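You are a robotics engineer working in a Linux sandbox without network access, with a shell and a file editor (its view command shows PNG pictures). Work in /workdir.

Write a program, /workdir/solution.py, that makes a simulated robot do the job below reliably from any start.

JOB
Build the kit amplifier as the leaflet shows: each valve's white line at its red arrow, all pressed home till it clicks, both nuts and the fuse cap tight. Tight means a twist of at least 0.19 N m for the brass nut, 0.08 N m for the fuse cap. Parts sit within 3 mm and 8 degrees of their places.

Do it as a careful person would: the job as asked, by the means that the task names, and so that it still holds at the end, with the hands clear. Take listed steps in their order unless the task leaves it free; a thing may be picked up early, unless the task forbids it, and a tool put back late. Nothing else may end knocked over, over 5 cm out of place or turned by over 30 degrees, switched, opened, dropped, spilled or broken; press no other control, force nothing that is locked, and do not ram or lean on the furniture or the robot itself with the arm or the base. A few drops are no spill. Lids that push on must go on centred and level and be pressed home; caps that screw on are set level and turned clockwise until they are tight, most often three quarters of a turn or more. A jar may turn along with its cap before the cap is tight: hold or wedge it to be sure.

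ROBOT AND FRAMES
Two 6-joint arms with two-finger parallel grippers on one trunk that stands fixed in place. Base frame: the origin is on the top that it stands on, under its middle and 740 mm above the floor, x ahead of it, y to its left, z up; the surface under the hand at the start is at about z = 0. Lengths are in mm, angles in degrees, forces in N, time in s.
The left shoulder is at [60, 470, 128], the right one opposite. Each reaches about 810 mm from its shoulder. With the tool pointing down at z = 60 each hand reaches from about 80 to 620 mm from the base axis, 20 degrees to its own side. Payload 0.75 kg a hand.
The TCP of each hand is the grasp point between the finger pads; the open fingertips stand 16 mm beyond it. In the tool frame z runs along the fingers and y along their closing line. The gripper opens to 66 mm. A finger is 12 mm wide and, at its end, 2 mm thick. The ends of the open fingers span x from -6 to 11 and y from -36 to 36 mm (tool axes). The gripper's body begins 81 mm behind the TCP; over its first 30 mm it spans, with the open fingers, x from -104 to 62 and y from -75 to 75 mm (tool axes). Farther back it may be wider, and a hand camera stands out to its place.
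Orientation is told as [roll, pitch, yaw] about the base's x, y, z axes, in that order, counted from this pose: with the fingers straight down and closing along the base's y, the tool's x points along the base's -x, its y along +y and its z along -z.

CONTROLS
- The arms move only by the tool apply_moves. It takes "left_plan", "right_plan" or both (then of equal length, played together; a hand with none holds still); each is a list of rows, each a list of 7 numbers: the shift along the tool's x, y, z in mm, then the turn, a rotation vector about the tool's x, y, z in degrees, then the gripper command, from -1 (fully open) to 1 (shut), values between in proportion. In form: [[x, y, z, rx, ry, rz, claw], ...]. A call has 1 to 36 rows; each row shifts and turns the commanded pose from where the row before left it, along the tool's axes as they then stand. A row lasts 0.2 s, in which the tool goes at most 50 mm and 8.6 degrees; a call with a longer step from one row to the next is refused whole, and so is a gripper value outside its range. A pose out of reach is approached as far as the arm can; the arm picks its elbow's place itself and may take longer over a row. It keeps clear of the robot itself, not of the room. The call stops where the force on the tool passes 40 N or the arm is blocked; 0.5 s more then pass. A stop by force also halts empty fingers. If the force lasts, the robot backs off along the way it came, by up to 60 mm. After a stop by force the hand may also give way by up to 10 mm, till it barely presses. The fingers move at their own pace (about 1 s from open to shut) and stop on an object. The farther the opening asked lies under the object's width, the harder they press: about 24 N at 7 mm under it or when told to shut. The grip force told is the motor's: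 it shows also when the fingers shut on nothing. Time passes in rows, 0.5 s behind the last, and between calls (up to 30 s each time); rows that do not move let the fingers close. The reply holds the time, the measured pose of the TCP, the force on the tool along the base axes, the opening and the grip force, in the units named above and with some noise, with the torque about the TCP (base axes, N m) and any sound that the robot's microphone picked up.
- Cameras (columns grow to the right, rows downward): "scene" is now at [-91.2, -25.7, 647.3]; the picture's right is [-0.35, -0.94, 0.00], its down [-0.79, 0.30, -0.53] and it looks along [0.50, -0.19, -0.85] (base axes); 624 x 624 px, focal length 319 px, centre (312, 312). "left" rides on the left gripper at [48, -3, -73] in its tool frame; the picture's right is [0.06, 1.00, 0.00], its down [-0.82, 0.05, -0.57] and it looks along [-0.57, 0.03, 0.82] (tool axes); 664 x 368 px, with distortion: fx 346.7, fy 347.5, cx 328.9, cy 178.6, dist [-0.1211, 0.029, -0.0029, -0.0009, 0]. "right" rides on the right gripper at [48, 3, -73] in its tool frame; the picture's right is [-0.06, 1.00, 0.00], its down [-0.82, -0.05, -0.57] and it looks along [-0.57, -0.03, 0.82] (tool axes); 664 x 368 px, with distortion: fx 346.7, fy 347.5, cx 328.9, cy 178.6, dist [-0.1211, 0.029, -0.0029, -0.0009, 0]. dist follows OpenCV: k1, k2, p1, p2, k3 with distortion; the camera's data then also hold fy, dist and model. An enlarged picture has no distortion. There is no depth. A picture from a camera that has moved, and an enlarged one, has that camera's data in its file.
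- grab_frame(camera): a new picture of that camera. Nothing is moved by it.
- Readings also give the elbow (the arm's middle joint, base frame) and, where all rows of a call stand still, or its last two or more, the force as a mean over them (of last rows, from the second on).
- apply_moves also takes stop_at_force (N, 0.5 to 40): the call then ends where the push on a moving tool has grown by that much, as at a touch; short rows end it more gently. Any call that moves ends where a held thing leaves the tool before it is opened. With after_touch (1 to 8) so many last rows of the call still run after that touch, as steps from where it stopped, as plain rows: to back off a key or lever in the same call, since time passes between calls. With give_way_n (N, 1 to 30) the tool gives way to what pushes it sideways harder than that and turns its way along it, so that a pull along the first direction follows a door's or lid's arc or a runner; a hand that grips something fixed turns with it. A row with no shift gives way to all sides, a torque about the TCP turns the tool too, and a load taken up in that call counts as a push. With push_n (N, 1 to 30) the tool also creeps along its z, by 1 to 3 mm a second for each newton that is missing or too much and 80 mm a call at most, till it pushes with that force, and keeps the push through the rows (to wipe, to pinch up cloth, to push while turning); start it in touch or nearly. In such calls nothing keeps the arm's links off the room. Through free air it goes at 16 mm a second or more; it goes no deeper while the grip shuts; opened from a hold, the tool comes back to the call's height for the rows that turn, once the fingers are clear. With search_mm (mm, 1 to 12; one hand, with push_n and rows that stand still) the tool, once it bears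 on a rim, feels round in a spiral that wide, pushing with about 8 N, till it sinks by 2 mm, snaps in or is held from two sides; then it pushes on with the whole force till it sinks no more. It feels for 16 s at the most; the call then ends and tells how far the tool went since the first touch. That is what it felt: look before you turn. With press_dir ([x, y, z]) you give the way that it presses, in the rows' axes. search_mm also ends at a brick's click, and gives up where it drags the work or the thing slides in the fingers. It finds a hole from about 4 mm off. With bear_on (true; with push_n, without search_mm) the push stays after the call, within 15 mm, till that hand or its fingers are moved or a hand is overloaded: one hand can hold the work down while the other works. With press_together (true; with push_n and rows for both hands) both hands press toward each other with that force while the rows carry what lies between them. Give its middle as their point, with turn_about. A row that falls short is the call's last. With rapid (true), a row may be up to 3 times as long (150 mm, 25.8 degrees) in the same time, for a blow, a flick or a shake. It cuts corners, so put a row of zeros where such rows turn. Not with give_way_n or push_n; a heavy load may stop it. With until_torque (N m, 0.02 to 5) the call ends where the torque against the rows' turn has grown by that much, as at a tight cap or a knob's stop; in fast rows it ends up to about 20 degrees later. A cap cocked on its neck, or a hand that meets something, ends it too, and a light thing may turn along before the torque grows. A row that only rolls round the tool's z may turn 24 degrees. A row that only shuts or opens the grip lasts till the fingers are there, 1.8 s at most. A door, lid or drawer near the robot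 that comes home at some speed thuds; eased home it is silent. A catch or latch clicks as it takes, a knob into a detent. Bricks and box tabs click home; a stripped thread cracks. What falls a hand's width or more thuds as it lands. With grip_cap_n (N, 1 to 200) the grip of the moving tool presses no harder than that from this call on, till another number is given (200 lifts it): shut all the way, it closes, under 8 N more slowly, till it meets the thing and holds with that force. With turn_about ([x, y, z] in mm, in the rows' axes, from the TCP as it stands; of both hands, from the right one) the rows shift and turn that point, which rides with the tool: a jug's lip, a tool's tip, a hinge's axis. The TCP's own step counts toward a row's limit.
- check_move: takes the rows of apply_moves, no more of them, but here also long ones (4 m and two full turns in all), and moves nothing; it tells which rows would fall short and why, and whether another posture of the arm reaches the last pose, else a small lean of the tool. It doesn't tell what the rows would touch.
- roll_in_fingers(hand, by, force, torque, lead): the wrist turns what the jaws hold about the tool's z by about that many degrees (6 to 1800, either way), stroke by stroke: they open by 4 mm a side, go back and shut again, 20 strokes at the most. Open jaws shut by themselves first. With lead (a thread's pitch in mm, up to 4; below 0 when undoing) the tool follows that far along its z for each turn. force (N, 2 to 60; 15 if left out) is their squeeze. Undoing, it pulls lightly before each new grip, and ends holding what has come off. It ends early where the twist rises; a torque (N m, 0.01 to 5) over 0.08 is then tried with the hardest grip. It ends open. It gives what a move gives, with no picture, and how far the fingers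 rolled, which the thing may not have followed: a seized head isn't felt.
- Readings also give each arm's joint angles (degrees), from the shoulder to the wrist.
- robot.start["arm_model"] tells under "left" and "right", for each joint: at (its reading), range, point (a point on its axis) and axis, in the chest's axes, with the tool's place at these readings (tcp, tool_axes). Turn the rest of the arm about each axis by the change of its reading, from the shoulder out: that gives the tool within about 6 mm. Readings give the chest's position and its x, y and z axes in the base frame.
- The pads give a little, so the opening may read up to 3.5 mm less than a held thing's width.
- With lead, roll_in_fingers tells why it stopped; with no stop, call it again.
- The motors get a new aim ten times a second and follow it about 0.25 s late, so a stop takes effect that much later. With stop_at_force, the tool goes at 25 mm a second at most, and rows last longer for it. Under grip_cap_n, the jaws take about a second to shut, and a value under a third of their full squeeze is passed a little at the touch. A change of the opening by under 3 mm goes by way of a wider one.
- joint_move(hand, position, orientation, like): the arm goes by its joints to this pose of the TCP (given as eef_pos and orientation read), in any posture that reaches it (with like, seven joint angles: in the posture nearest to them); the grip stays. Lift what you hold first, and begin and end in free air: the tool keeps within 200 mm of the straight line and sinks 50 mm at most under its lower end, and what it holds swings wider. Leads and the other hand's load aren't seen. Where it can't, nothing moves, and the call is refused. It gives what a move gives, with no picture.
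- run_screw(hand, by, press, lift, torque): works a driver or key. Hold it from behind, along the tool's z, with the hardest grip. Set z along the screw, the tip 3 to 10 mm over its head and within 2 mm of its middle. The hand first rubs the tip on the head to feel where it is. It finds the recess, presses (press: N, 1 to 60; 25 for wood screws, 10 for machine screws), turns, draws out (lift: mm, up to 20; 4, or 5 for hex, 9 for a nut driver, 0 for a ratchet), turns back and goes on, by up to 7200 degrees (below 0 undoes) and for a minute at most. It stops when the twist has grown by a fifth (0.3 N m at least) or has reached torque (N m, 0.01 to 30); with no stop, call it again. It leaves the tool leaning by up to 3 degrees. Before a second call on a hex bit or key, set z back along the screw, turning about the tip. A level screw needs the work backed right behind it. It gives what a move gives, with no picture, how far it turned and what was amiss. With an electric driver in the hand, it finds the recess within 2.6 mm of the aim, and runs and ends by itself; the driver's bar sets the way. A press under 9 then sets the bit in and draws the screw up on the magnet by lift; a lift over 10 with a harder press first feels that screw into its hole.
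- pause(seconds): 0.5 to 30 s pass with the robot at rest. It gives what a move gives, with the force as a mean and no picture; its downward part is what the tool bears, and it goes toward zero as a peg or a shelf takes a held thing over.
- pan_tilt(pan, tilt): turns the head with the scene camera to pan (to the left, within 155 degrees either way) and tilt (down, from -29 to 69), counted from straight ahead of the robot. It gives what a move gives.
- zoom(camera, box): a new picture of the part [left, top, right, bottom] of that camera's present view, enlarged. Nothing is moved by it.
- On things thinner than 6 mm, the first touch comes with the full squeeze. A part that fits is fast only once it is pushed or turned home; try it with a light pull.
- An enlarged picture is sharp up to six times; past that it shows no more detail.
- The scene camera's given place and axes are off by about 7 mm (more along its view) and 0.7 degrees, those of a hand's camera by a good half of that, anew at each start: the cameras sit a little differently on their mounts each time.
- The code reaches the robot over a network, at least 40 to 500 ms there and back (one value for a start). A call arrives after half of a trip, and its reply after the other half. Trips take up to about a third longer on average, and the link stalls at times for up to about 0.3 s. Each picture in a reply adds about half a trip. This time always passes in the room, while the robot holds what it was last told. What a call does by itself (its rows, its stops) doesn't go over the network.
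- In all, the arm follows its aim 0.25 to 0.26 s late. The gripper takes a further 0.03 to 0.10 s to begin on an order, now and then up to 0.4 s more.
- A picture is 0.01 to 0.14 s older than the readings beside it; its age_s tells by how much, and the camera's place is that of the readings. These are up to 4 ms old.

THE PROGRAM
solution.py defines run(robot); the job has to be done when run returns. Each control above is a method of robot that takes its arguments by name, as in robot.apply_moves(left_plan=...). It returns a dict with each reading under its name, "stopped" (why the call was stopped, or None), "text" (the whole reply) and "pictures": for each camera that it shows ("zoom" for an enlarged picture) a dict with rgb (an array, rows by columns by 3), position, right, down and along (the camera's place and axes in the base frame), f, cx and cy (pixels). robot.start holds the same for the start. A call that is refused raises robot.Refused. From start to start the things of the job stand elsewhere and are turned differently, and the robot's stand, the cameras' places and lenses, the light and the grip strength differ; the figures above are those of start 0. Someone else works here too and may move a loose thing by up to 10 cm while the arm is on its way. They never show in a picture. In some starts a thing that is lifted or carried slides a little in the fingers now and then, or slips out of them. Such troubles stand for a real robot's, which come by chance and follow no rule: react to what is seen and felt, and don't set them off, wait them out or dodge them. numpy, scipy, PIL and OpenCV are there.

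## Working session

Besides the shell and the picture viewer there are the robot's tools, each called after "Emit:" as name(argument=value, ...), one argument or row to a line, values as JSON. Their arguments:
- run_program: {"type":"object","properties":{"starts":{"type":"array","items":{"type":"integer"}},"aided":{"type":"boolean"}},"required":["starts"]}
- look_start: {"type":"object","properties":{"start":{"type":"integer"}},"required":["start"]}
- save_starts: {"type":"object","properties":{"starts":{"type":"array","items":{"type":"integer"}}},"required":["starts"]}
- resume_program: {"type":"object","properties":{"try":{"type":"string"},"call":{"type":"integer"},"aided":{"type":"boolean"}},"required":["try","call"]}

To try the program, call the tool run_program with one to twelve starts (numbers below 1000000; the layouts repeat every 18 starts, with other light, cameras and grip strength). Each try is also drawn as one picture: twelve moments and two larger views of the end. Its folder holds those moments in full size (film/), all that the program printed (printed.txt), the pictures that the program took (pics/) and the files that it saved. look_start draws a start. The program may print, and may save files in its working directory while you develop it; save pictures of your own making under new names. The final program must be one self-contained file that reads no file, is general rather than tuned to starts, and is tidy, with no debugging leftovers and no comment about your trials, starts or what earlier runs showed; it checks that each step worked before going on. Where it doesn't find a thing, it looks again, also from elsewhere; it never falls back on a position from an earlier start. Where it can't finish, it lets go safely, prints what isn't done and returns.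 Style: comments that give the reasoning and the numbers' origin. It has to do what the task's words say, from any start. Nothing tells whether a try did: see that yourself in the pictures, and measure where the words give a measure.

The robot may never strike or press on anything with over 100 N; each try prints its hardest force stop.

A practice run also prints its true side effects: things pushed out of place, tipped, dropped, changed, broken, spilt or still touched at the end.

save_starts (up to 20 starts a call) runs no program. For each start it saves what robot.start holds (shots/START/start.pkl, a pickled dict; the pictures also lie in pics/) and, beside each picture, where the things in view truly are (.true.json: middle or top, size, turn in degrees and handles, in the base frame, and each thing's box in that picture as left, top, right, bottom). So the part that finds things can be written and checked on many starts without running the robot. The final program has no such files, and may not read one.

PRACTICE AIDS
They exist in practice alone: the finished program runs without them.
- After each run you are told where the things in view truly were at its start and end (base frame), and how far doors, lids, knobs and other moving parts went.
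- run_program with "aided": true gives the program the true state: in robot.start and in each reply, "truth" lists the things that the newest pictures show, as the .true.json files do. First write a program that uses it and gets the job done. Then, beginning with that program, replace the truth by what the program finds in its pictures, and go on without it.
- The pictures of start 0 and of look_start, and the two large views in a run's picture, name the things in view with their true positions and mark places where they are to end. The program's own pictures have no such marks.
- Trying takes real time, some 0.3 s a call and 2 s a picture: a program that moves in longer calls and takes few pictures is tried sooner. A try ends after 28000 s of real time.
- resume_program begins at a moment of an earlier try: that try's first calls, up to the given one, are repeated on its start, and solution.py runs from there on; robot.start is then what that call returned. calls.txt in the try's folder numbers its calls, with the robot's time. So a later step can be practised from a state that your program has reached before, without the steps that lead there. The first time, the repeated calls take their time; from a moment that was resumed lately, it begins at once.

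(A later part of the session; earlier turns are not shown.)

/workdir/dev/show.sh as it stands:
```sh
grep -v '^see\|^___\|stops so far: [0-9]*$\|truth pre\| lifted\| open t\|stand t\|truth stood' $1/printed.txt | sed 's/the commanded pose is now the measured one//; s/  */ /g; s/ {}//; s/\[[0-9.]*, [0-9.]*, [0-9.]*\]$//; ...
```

```bash
cd /workdir; grep -c touch runs/009_start*/printed.txt; f=$(grep -l "  touch t" runs/009_start*/printed.txt | head -1); echo $f; grep "PART\|hover\|touch\|search\|push\|down t\|heard\|truth done" $f | sed 's/; the commanded pose.*//; s/ \[[0-9.]*, [0-9.]*, [0-9.]*\] {}//; s/stopped in row//' | cut -c1-170 | head -150
```

```text
runs/009_start10/printed.txt:15
runs/009_start13/printed.txt:16
runs/009_start14/printed.txt:24
runs/009_start9/printed.txt:4
runs/009_start14/printed.txt
PART output transformer (-113.85, 58.5) left 20.0 reach 526
   hover t 95.8 [ 0.18 -0.2  61.26 -0.04 -0.16 -0.04] F [1.1, -1.3, -5.3] [0.03, -0.03, -0.05] w 54.0 31.1
   truth hover [-2.64 -2.48 -0.25] yaw 1.8 tilt 0 [111.0, 155.0]
   touch t 97.2 [-0.02 -0.83 58.46 -0.12 -0.1  -0.03] F [1.7, -2.1, -0.2] [-0.01, -0.01, 0.02] w 54.0 31.4
   [59 apply_moves] the left tool went since the first touch: [3.8, -2.7, -6.0] |  2 (left hand): it sank and bears again, or is held from two sides
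   search t 102.5 [-2.08 -5.9  52.39 -1.9   1.21  0.07] F [1.56, -2.23, 5.14] [0.14, 0.06, 0.01] w 52.0 33.1
   push8 t 104.7 [-2.14 -6.   52.37 -2.06  1.32  0.08] F [3.48, -5.09, 6.15] [0.23, 0.17, 0.04] w 51.7 33.1
   truth done [-5.83 -9.74 50.01] yaw 8.8 tilt 31 [85.0, 160.0]
PART output transformer (113.85, 58.5) right 20.0 reach 421
   hover t 173.1 [-0.29  0.61 60.51  0.03 -0.01  0.05] F [5.0, 4.0, -3.8] [-0.1, 0.06, 0.04] w 52.6 32.7
   truth hover [ 2.03 -0.34  0.5 ] yaw -0.3 tilt 0 [111.0, 155.0]
   touch t 175.3 [ 0.03  0.45 57.32  0.12  0.1   0.05] F [0.7, 0.0, 2.0] [-0.04, 0.05, -0.02] w 52.1 31.9
   [109 apply_moves] the right tool went since the first touch: [1.0, 3.7, -58.3] |  2 (right hand): it sank and bears again, or is held from two sides
   search t 186.2 [-3.36 -1.55 -0.88 -0.09  0.38 -0.14] F [0.22, -0.69, 3.06] [-0.06, 0.0, -0.04] w 51.3 29.5
   push8 t 188.4 [-3.41 -1.62 -0.97 -0.1   0.58 -0.14] F [2.98, 2.66, 6.01] [-0.08, 0.42, 0.01] w 51.3 29.6
   truth done [ 0.32 -1.14  0.01] yaw 3.8 tilt 0 [50.0, 94.0]
PART brass nut (-113.85, 58.5) left 13.2 reach 526
   hover t 237.5 [ 0.18  0.14 18.31 -0.17 -0.11 -0.07] F [2.8, -3.5, 0.8] [0.04, 0.05, 0.0] w 24.3 32.8
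   truth hover [-1.61  1.65 -1.8 ] yaw 1.8 tilt 3 [110.0, 125.0]
   touch t 240.0 [ 2.33 -1.63 13.99 -0.17 -0.11 -0.03] F [-5.3, 6.3, -2.9] [-0.08, -0.02, 0.0] w 24.3 33.1
   [144 apply_moves] the left tool went since the first touch: [-0.2, 0.0, -7.0] |  2 (left hand): it sank and bears again, or is held from two sides
   search t 242.6 [ 0.68 -0.18  7.06  0.14  0.17 -0.3 ] F [0.16, -1.29, 5.93] [0.22, 0.06, -0.09] w 23.8 33.3
   push8 t 244.8 [ 0.55 -0.11  7.    0.42  0.59 -0.38] F [3.19, -4.99, 8.77] [0.3, 0.15, -0.11] w 23.8 32.6
   truth done [-0.22  1.1   5.51] yaw 36.8 tilt 0 [99.0, 112.0]
PART brass nut (113.85, 58.5) right 13.2 reach 421
   hover t 431.5 [-0.13 -0.31 18.24  0.11 -0.05  0.05] F [-1.3, -1.5, -1.4] [-0.06, 0.1, -0.01] w 24.7 33.2
   truth hover [ 2.38 -0.74  0.26] yaw -0.3 tilt 0 [113.0, 126.0]
   touch t 434.8 [-1.88 -0.32  6.56  0.07  0.17  0.05] F [-0.1, 1.1, -1.2] [0.0, 0.0, -0.08] w 24.5 33.2
   down t 436.2 [-2.45 -0.42  5.67  0.01  0.3   0.05] F [-3.8, -3.6, -2.0] [0.17, -0.17, -0.01] w 24.5 32.7
   push8 t 438.4 [-2.48 -0.41  5.58  0.04  0.39  0.05] F [-2.12, -2.17, 8.68] [0.0, -0.03, 0.0] w 24.5 32.9
   truth done [ 0.01 -1.18  4.51] yaw 142.8 tilt 0 [98.0, 111.0]
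PART plug-in capacitor (-53.4, 62.6) right 13.1 reach 551
   hover t 723.0 [ 0.55 -0.05 12.99 -0.07 -0.04  0.03] F [-4.9, -7.1, -2.2] [0.08, -0.02, 0.03] w 26.3 32.7
   truth hover [ 2.43 -0.68  3.02] yaw -0.3 tilt 0 [65.0, 124.0]
   touch t 724.4 [ 0.6  -0.07  9.09 -0.07 -0.04  0.03] F [-2.0, -2.9, -1.7] [0.06, -0.04, 0.02] w 26.3 33.4
   [245 apply_moves] the right tool went since the first touch: [0.9, 1.5, -5.6] | heard: snap | stops so far: 1 |  2 (right hand): it sank and bears again, or is held fr
   search t 730.2 [-3.21  1.02 -0.73  0.58  1.97  0.14] F [0.77, 1.27, 7.94] [-0.03, 0.02, -0.03] w 26.5 33.1
   push8 t 732.4 [-3.33  0.97 -0.81  0.65  2.16  0.14] F [2.91, 3.84, 9.0] [-0.25, 0.16, -0.01] w 26.5 33.5
   push14 t 734.6 [-3.94  1.11 -0.82  0.87  2.82  0.14] F [0.78, 0.9, 13.74] [-0.29, 0.21, 0.02] w 26.5 33.4
   push20 t 736.8 [-5.19  1.02 -0.92  1.11  3.59  0.14] F [-2.92, -3.8, 19.4] [-0.35, 0.25, 0.01] w 26.5 33.0
   push28 t 739.0 [-10.08   2.27  -6.66   1.55   4.92   0.14] F [-4.4, -5.81, 24.7] [-0.27, 0.31, 0.05] w 26.6 33.1
   truth done [-1.42  0.22  2.01] yaw -2.2 tilt 4 [51.0, 111.0]
PART plug-in capacitor (53.4, 62.6) right 14.9 reach 467
   hover t 801.0 [ 0.16 -0.31 12.37 -0.07 -0.06  0.05] F [0.4, 0.7, 0.1] [-0.07, 0.0, -0.07] w 26.7 33.3
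   truth hover [ 0.76 -0.61  1.64] yaw -0.3 tilt 1 [63.0, 122.0]
   touch t 804.0 [-0.33 -0.46  5.49  0.04  0.11  0.05] F [-2.2, -2.3, -1.5] [0.06, -0.04, 0.0] w 26.7 32.7
   push8 t 806.2 [-1.68  0.85  3.93  0.45  0.55  0.05] F [-0.11, 0.64, 7.91] [-0.2, 0.24, 0.01] w 26.7 33.3
   [293 apply_moves] heard: snap | stops so far: 1
   push14 t 808.4 [-3.32  1.43  0.29  0.84  1.14  0.05] F [-1.03, -0.22, 13.2] [-0.2, 0.29, -0.04] w 26.7 33.1
   push20 t 810.6 [-3.63  1.66  0.14  1.14  1.42  0.05] F [-3.63, -3.05, 20.61] [-0.18, 0.3, 0.0] w 26.7 33.3
   push28 t 812.8 [-6.08  3.07 -4.95  1.83  2.29  0.05] F [-5.79, -4.81, 25.21] [-0.19, 0.3, 0.05] w 26.7 32.9
   truth done [-1.11  0.13  2.01] yaw -2.2 tilt 4 [51.0, 111.0]
PART small valve (-35.3, -8.0) right 12.6 reach 498
   hover t 857.1 [ 0.03 -0.13 11.73 -0.    0.04  0.03] F [-2.8, -4.0, -2.1] [0.08, 0.0, 0.04] w 19.6 32.6
   truth hover [-0.76  0.23  0.78] yaw -0.3 tilt 0 [63.0, 120.0]
   touch t 859.5 [-0.64  0.37  7.15  0.15  0.31  0.13] F [-1.1, -2.1, 0.0] [0.09, -0.07, 0.05] w 19.6 33.3
   [325 apply_moves] the right tool went since the first touch: [-0.2, -1.1, -6.7] | heard: snap | stops so far: 1 |  2 (right hand): it sank and bears again, or is held 
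   search t 863.4 [ 0.83 -0.09  0.23 -0.01 -0.11  0.03] F [-1.29, -2.99, 7.81] [0.24, -0.17, -0.04] w 19.6 32.8
   push8 t 865.6 [ 0.88 -0.13  0.24  0.06 -0.04  0.04] F [-1.16, -1.98, 8.41] [-0.05, -0.06, -0.06] w 19.6 32.8
   push14 t 867.8 [ 0.62 -0.05  0.19  0.3   0.45  0.03] F [-1.38, -2.18, 15.06] [-0.36, 0.12, -0.07] w 19.6 32.7
   push20 t 870.0 [0.26 0.13 0.15 0.54 0.93 0.13] F [-3.26, -5.4, 20.5] [-0.38, 0.12, -0.01] w 19.6 33.6
   push28 t 872.1 [-0.9   1.01 -1.48  0.93  1.55  0.14] F [-4.85, -8.44, 27.77] [-0.39, 0.15, -0.02] w 19.6 33.3
   truth done [0.29 0.1  1.5 ] yaw -0.2 tilt 0 [51.0, 108.0]
PART small valve (35.3, -8.0) right 20.0 reach 438
   hover t 900.0 [-0.81  0.29 12.26 -0.01  0.1  -0.07] F [0.8, 1.0, 0.0] [-0.01, -0.02, 0.04] w 19.7 33.4
   truth hover [ 0.45 -0.49  1.24] yaw -0.2 tilt 1 [63.0, 120.0]
   [352 apply_moves] heard: snap | stops so far: 1
   touch t 903.3 [-0.5   0.21  0.19  0.09  0.2  -0.06] F [-2.9, -4.4, -5.5] [0.13, -0.1, 0.02] w 19.7 32.9
   push8 t 905.5 [-0.85  0.6   0.01  0.2   0.39 -0.06] F [-1.0, -2.55, 8.13] [-0.25, 0.36, 0.0] w 19.7 32.9
   push14 t 907.7 [-1.17  0.86 -0.06  0.42  0.68 -0.16] F [-1.45, -2.88, 15.07] [-0.31, 0.28, 0.06] w 19.7 32.7
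   push20 t 909.9 [-1.39  1.02 -0.13  0.63  0.97 -0.16] F [-3.27, -5.85, 20.74] [-0.32, 0.31, 0.05] w 19.7 33.3
   push28 t 912.1 [-1.79  1.02 -0.19  0.76  1.37 -0.16] F [-5.49, -8.63, 28.92] [-0.39, 0.39, 0.07] w 19.6 32.9
   truth done [-0.31 -0.2   1.5 ] yaw -0.2 tilt 0 [51.0, 108.0]
PART valve shield (-35.3, -8.0) right 10.4 reach 498
   hover t 953.7 [-0.42  0.29 62.29  0.05  0.16  0.02] F [-4.0, -6.3, -3.2] [0.05, -0.08, -0.01] w 27.0 32.9
   truth hover [0.31 0.68 0.71] yaw 0.7 tilt 0 [113.0, 161.0]
   touch t 956.8 [ 0.11  0.91 51.5   0.11 -0.05  0.01] F [-2.7, -3.8, -1.1] [-0.04, 0.01, 0.0] w 27.0 33.0
   [384 apply_moves] heard: snap | stops so far: 1 |  21 (right hand): the force on the tool changed by as much as was asked
   down t 961.9 [-0.76 -0.25 -0.77 -0.08  0.17  0.13] F [-0.9, -3.5, -1.4] [-0.02, -0.12, -0.02] w 27.0 32.8
   push8 t 964.0 [-0.56 -0.39 -0.85 -0.23  0.04  0.13] F [-0.48, -2.25, 9.44] [-0.3, 0.07, 0.03] w 27.0 32.7
   push14 t 966.2 [-0.21 -0.67 -0.89 -0.61 -0.44  0.03] F [-0.89, -2.54, 14.62] [-0.27, 0.13, -0.03] w 27.0 33.1
   push20 t 968.4 [ 1.29 -2.25 -3.88 -1.29 -1.18  0.03] F [-2.49, -5.48, 18.91] [-0.27, 0.11, -0.01] w 27.0 32.2
   push28 t 970.6 [  6.85  -7.28 -20.9   -2.41  -2.33   0.03] F [-1.93, -4.48, 20.9] [-0.21, 0.09, 0.05] w 26.9 32.8
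   truth done [-0.3  -0.02  0.  ] yaw 0.8 tilt 0 [50.0, 98.0]
PART valve shield (35.3, -8.0) right 10.4 reach 438
   hover t 993.7 [ 0.29 -0.26 62.45 -0.08  0.06  0.03] F [2.4, 3.9, 0.9] [0.0, 0.05, -0.02] w 26.0 33.1
   truth hover [0.89 0.91 0.55] yaw -0.3 tilt 1 [113.0, 161.0]
   touch t 997.0 [ 0.81  1.15 51.64  0.22 -0.02  0.04] F [-0.8, -2.2, -0.9] [0.02, -0.06, 0.02] w 26.0 32.9
   [409 apply_moves] heard: pop | stops so far: 1 |  18 (right hand): the force on the tool changed by as much as was asked
   down t 1001.3 [ 0.41 -0.15  7.43 -0.16  0.11  0.04] F [-2.4, -3.8, -1.6] [0.12, -0.11, -0.03] w 26.0 33.4
   [410 apply_moves] heard: snap | stops so far: 1
   push8 t 1003.5 [-1.3  -1.68 -0.91 -0.66  0.44 -0.05] F [-0.36, -0.94, 6.73] [-0.23, 0.13, -0.04] w 26.0 33.3
   push14 t 1005.7 [-1.43 -1.77 -0.98 -0.91  0.6  -0.05] F [-0.91, -1.64, 15.13] [-0.22, 0.11, -0.02] w 26.0 33.7
   push20 t 1007.9 [-1.55 -1.96 -1.05 -1.16  0.77 -0.05] F [-2.62, -4.38, 20.39] [-0.32, 0.19, -0.06] w 26.0 32.6
   push28 t 1010.1 [-1.86 -2.54 -5.45 -1.84  1.21 -0.05] F [-4.65, -6.93, 26.42] [-0.3, 0.24, 0.02] w 26.3 33.3
   truth done [ 0.2  -0.31  0.  ] yaw -0.2 tilt 0 [50.0, 98.0]
PART power valve (-100.7, -12.0) right 20.0 reach 554
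   hover t 1055.3 [ 0.2  -0.15 16.54  0.17  0.34  0.02] F [2.2, 7.0, 1.0] [-0.05, 0.06, -0.04] w 27.9 32.1
   truth hover [ 0.18 -0.33  0.96] yaw -0.3 tilt 1 [67.0, 163.0]
   touch t 1057.8 [ 2.28 -0.31 10.8  -0.13 -0.13 -0.08] F [-5.8, -11.0, -3.0] [0.06, 0.02, 0.0] w 27.9 33.6
   [442 apply_moves] the right tool went since the first touch: [0.4, 0.2, -1.1] | heard: snap | stops so far: 1 |  2 (right hand): it sank and bears again, or is held fr
   search t 1061.2 [ 0.48  1.02  0.01  0.21  0.15 -0.17] F [-0.54, -0.86, 5.67] [-0.33, 0.06, -0.04] w 27.9 32.8
   push8 t 1063.4 [-0.17  0.99 -0.02  0.29  0.78 -0.27] F [4.78, 8.94, 8.9] [-0.35, 0.31, -0.04] w 27.9 33.2
   push14 t 1065.6 [-0.89  1.25 -0.12  0.63  1.57 -0.27] F [2.59, 4.32, 13.46] [-0.41, 0.52, 0.03] w 28.0 32.8
   push20 t 1067.8 [-1.71  1.51 -0.2   0.98  2.36 -0.28] F [-0.35, -1.06, 19.29] [-0.41, 0.56, 0.05] w 28.0 33.4
   push28 t 1070.0 [-2.41  1.91 -0.1   1.27  2.94 -0.28] F [-1.77, -4.64, 28.23] [-0.5, 0.59, 0.06] w 28.2 32.4
   truth done [0.67 0.37 1.5 ] yaw -0.2 tilt 0 [51.0, 146.0]
PART power valve (100.7, -12.0) right 20.0 reach 383
   hover t 1108.4 [-0.21  0.72 14.96  0.03  0.11  0.03] F [0.5, -0.8, -1.6] [0.08, -0.02, 0.09] w 28.1 32.5
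   truth hover [ 1.39 -1.19 -1.46] yaw 0.7 tilt 2 [63.0, 160.0]
   touch t 1110.4 [-1.    1.85 11.8   0.34  0.39  0.14] F [-1.2, -0.9, -1.5] [0.28, -0.15, -0.02] w 28.1 33.7
   [472 apply_moves] the right tool went since the first touch: [-1.4, 0.7, -1.1] | heard: snap | stops so far: 1 |  2 (right hand): it sank and bears again, or is held f
   search t 1113.0 [-2.02  1.06  1.61  0.51 -0.01  0.05] F [0.84, 1.62, 5.64] [-0.2, -0.3, -0.17] w 28.3 33.6
   push8 t 1115.2 [-2.45  1.11  1.64  0.64  0.48  0.14] F [-0.26, 0.09, 9.21] [-0.21, 0.25, -0.03] w 28.3 32.8
   push14 t 1117.4 [-2.87  1.25  1.59  0.86  0.87  0.04] F [-1.61, -2.16, 14.96] [-0.26, 0.47, 0.03] w 28.3 32.7
   push20 t 1119.5 [-3.28  1.59  1.53  1.18  1.15  0.04] F [-3.97, -4.67, 20.85] [-0.33, 0.51, 0.0] w 28.3 32.8
   push28 t 1121.7 [-3.6   1.83  1.47  1.4   1.44  0.04] F [-5.93, -7.5, 29.19] [-0.36, 0.44, 0.07] w 28.3 33.3
   truth done [-0.73 -0.47  1.5 ] yaw 0.8 tilt 0 [51.0, 146.0]
PART fuse (116.0, -67.5) right 12.8 reach 338
   hover t 1162.4 [-0.04 -0.05 23.39  0.11  0.04  0.15] F [0.9, 0.3, 0.0] [-0.05, 0.1, -0.1] w 4.8 33.3
   truth hover [-1.2   0.37 -0.39] yaw 0.6 tilt 1 [73.0, 105.0]
   touch t 1165.0 [ 0.28 -1.61 14.29 -0.24 -0.24  0.25] F [0.0, 1.5, -2.0] [0.08, -0.12, -0.02] w 4.8 32.9
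   down t 1167.6 [-0.05 -1.4   4.32 -0.14 -0.22  0.35] F [-0.6, -0.4, -2.1] [0.2, -0.1, 0.06] w 4.7 33.1
   push8 t 1169.8 [-1.07 -0.23  4.26  0.38  0.2   0.35] F [0.25, -0.04, 9.23] [0.07, -0.01, 0.03] w 4.7 33.0
   truth done [-1.49 -0.67  4.  ] yaw 0.8 tilt 0 [54.0, 86.0]
PART pointer knob (-29.1, -65.2) left 14.7 reach 544
   hover t 1211.2 [ 0.19  0.2  18.   -0.08 -0.02 -0.17] F [1.2, -3.5, -0.9] [0.09, 0.01, 0.04] w 26.8 33.2
   touch t 1213.6 [ 0.37  0.37 13.77  0.06 -0.19 -0.16] F [1.7, -5.2, 2.6] [0.02, -0.01, 0.0] w 26.8 33.4
   [533 apply_moves] the left tool went since the first touch: [-4.1, 3.8, -0.1] | stops so far: 1
   search t 1231.0 [-2.73 -2.8  13.33  1.15 -1.75  1.18] F [0.74, -1.9, 9.98] [0.05, -0.01, -0.04] w 26.8 32.9
   push8 t 1233.2 [-3.06 -3.61 13.53  1.13 -1.66  1.08] F [5.34, -7.41, 10.28] [-0.14, -0.07, -0.05] w 26.8 32.6
   push14 t 1235.4 [-2.84 -4.03 13.19  1.31 -2.03  0.98] F [4.18, -4.86, 14.17] [0.17, 0.01, -0.05] w 26.8 33.3
   push20 t 1237.5 [  0.8  -11.67   3.7    1.09  -2.48   0.32] F [1.77, -1.66, 17.14] [0.22, 0.13, -0.08] w 26.8 32.7
   push28 t 1239.7 [  3.9  -11.62   2.36   1.31  -3.56   0.22] F [-0.39, 1.18, 26.25] [0.35, 0.14, -0.05] w 26.7 33.3
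PART pointer knob (29.1, -65.2) right 14.1 reach 414
   hover t 1303.9 [ 0.39  0.21 17.89 -0.12 -0.08  0.16] F [-0.8, 0.6, -1.4] [0.02, -0.02, -0.08] w 30.8 32.8
   truth hover [ 0.26 -1.21 -0.4 ] yaw -0.4 tilt 36 [62.0, 97.0]
   touch t 1306.0 [ 0.48 -0.04 14.52  0.09  0.01  0.26] F [-0.1, 2.0, 0.8] [0.1, -0.05, 0.03] w 30.8 32.9
   [580 apply_moves] the right tool went since the first touch: [-3.1, -0.4, -6.8] | stops so far: 1 |  2 (right hand): it sank and bears again, or is held from two sides
   search t 1315.4 [ 0.39 -4.01  6.66 -0.38  1.63  1.25] F [-4.34, 0.75, 8.96] [0.08, -0.02, 0.0] w 30.8 32.7
   push8 t 1317.6 [ 0.26 -4.08  6.38 -0.28  1.72  1.25] F [-1.33, -2.18, 9.18] [-0.13, 0.04, -0.06] w 30.8 32.8
   push14 t 1319.8 [ 0.09 -4.14  6.2  -0.16  1.92  1.25] F [-2.1, -3.87, 15.05] [-0.28, 0.13, -0.04] w 30.8 32.9
   push20 t 1322.0 [-0.05 -4.09  5.94 -0.04  2.31  1.25] F [-3.04, -6.54, 20.78] [-0.34, 0.19, 0.01] w 30.8 33.2
   push28 t 1324.2 [-3.09 -3.98  3.14  0.32  3.29  1.25] F [-5.18, -10.19, 26.66] [-0.33, 0.21, 0.0] w 30.6 33.2
   truth done [-1.37 -4.97  7.5 ] yaw -0.2 tilt 33 [51.0, 87.0]
```

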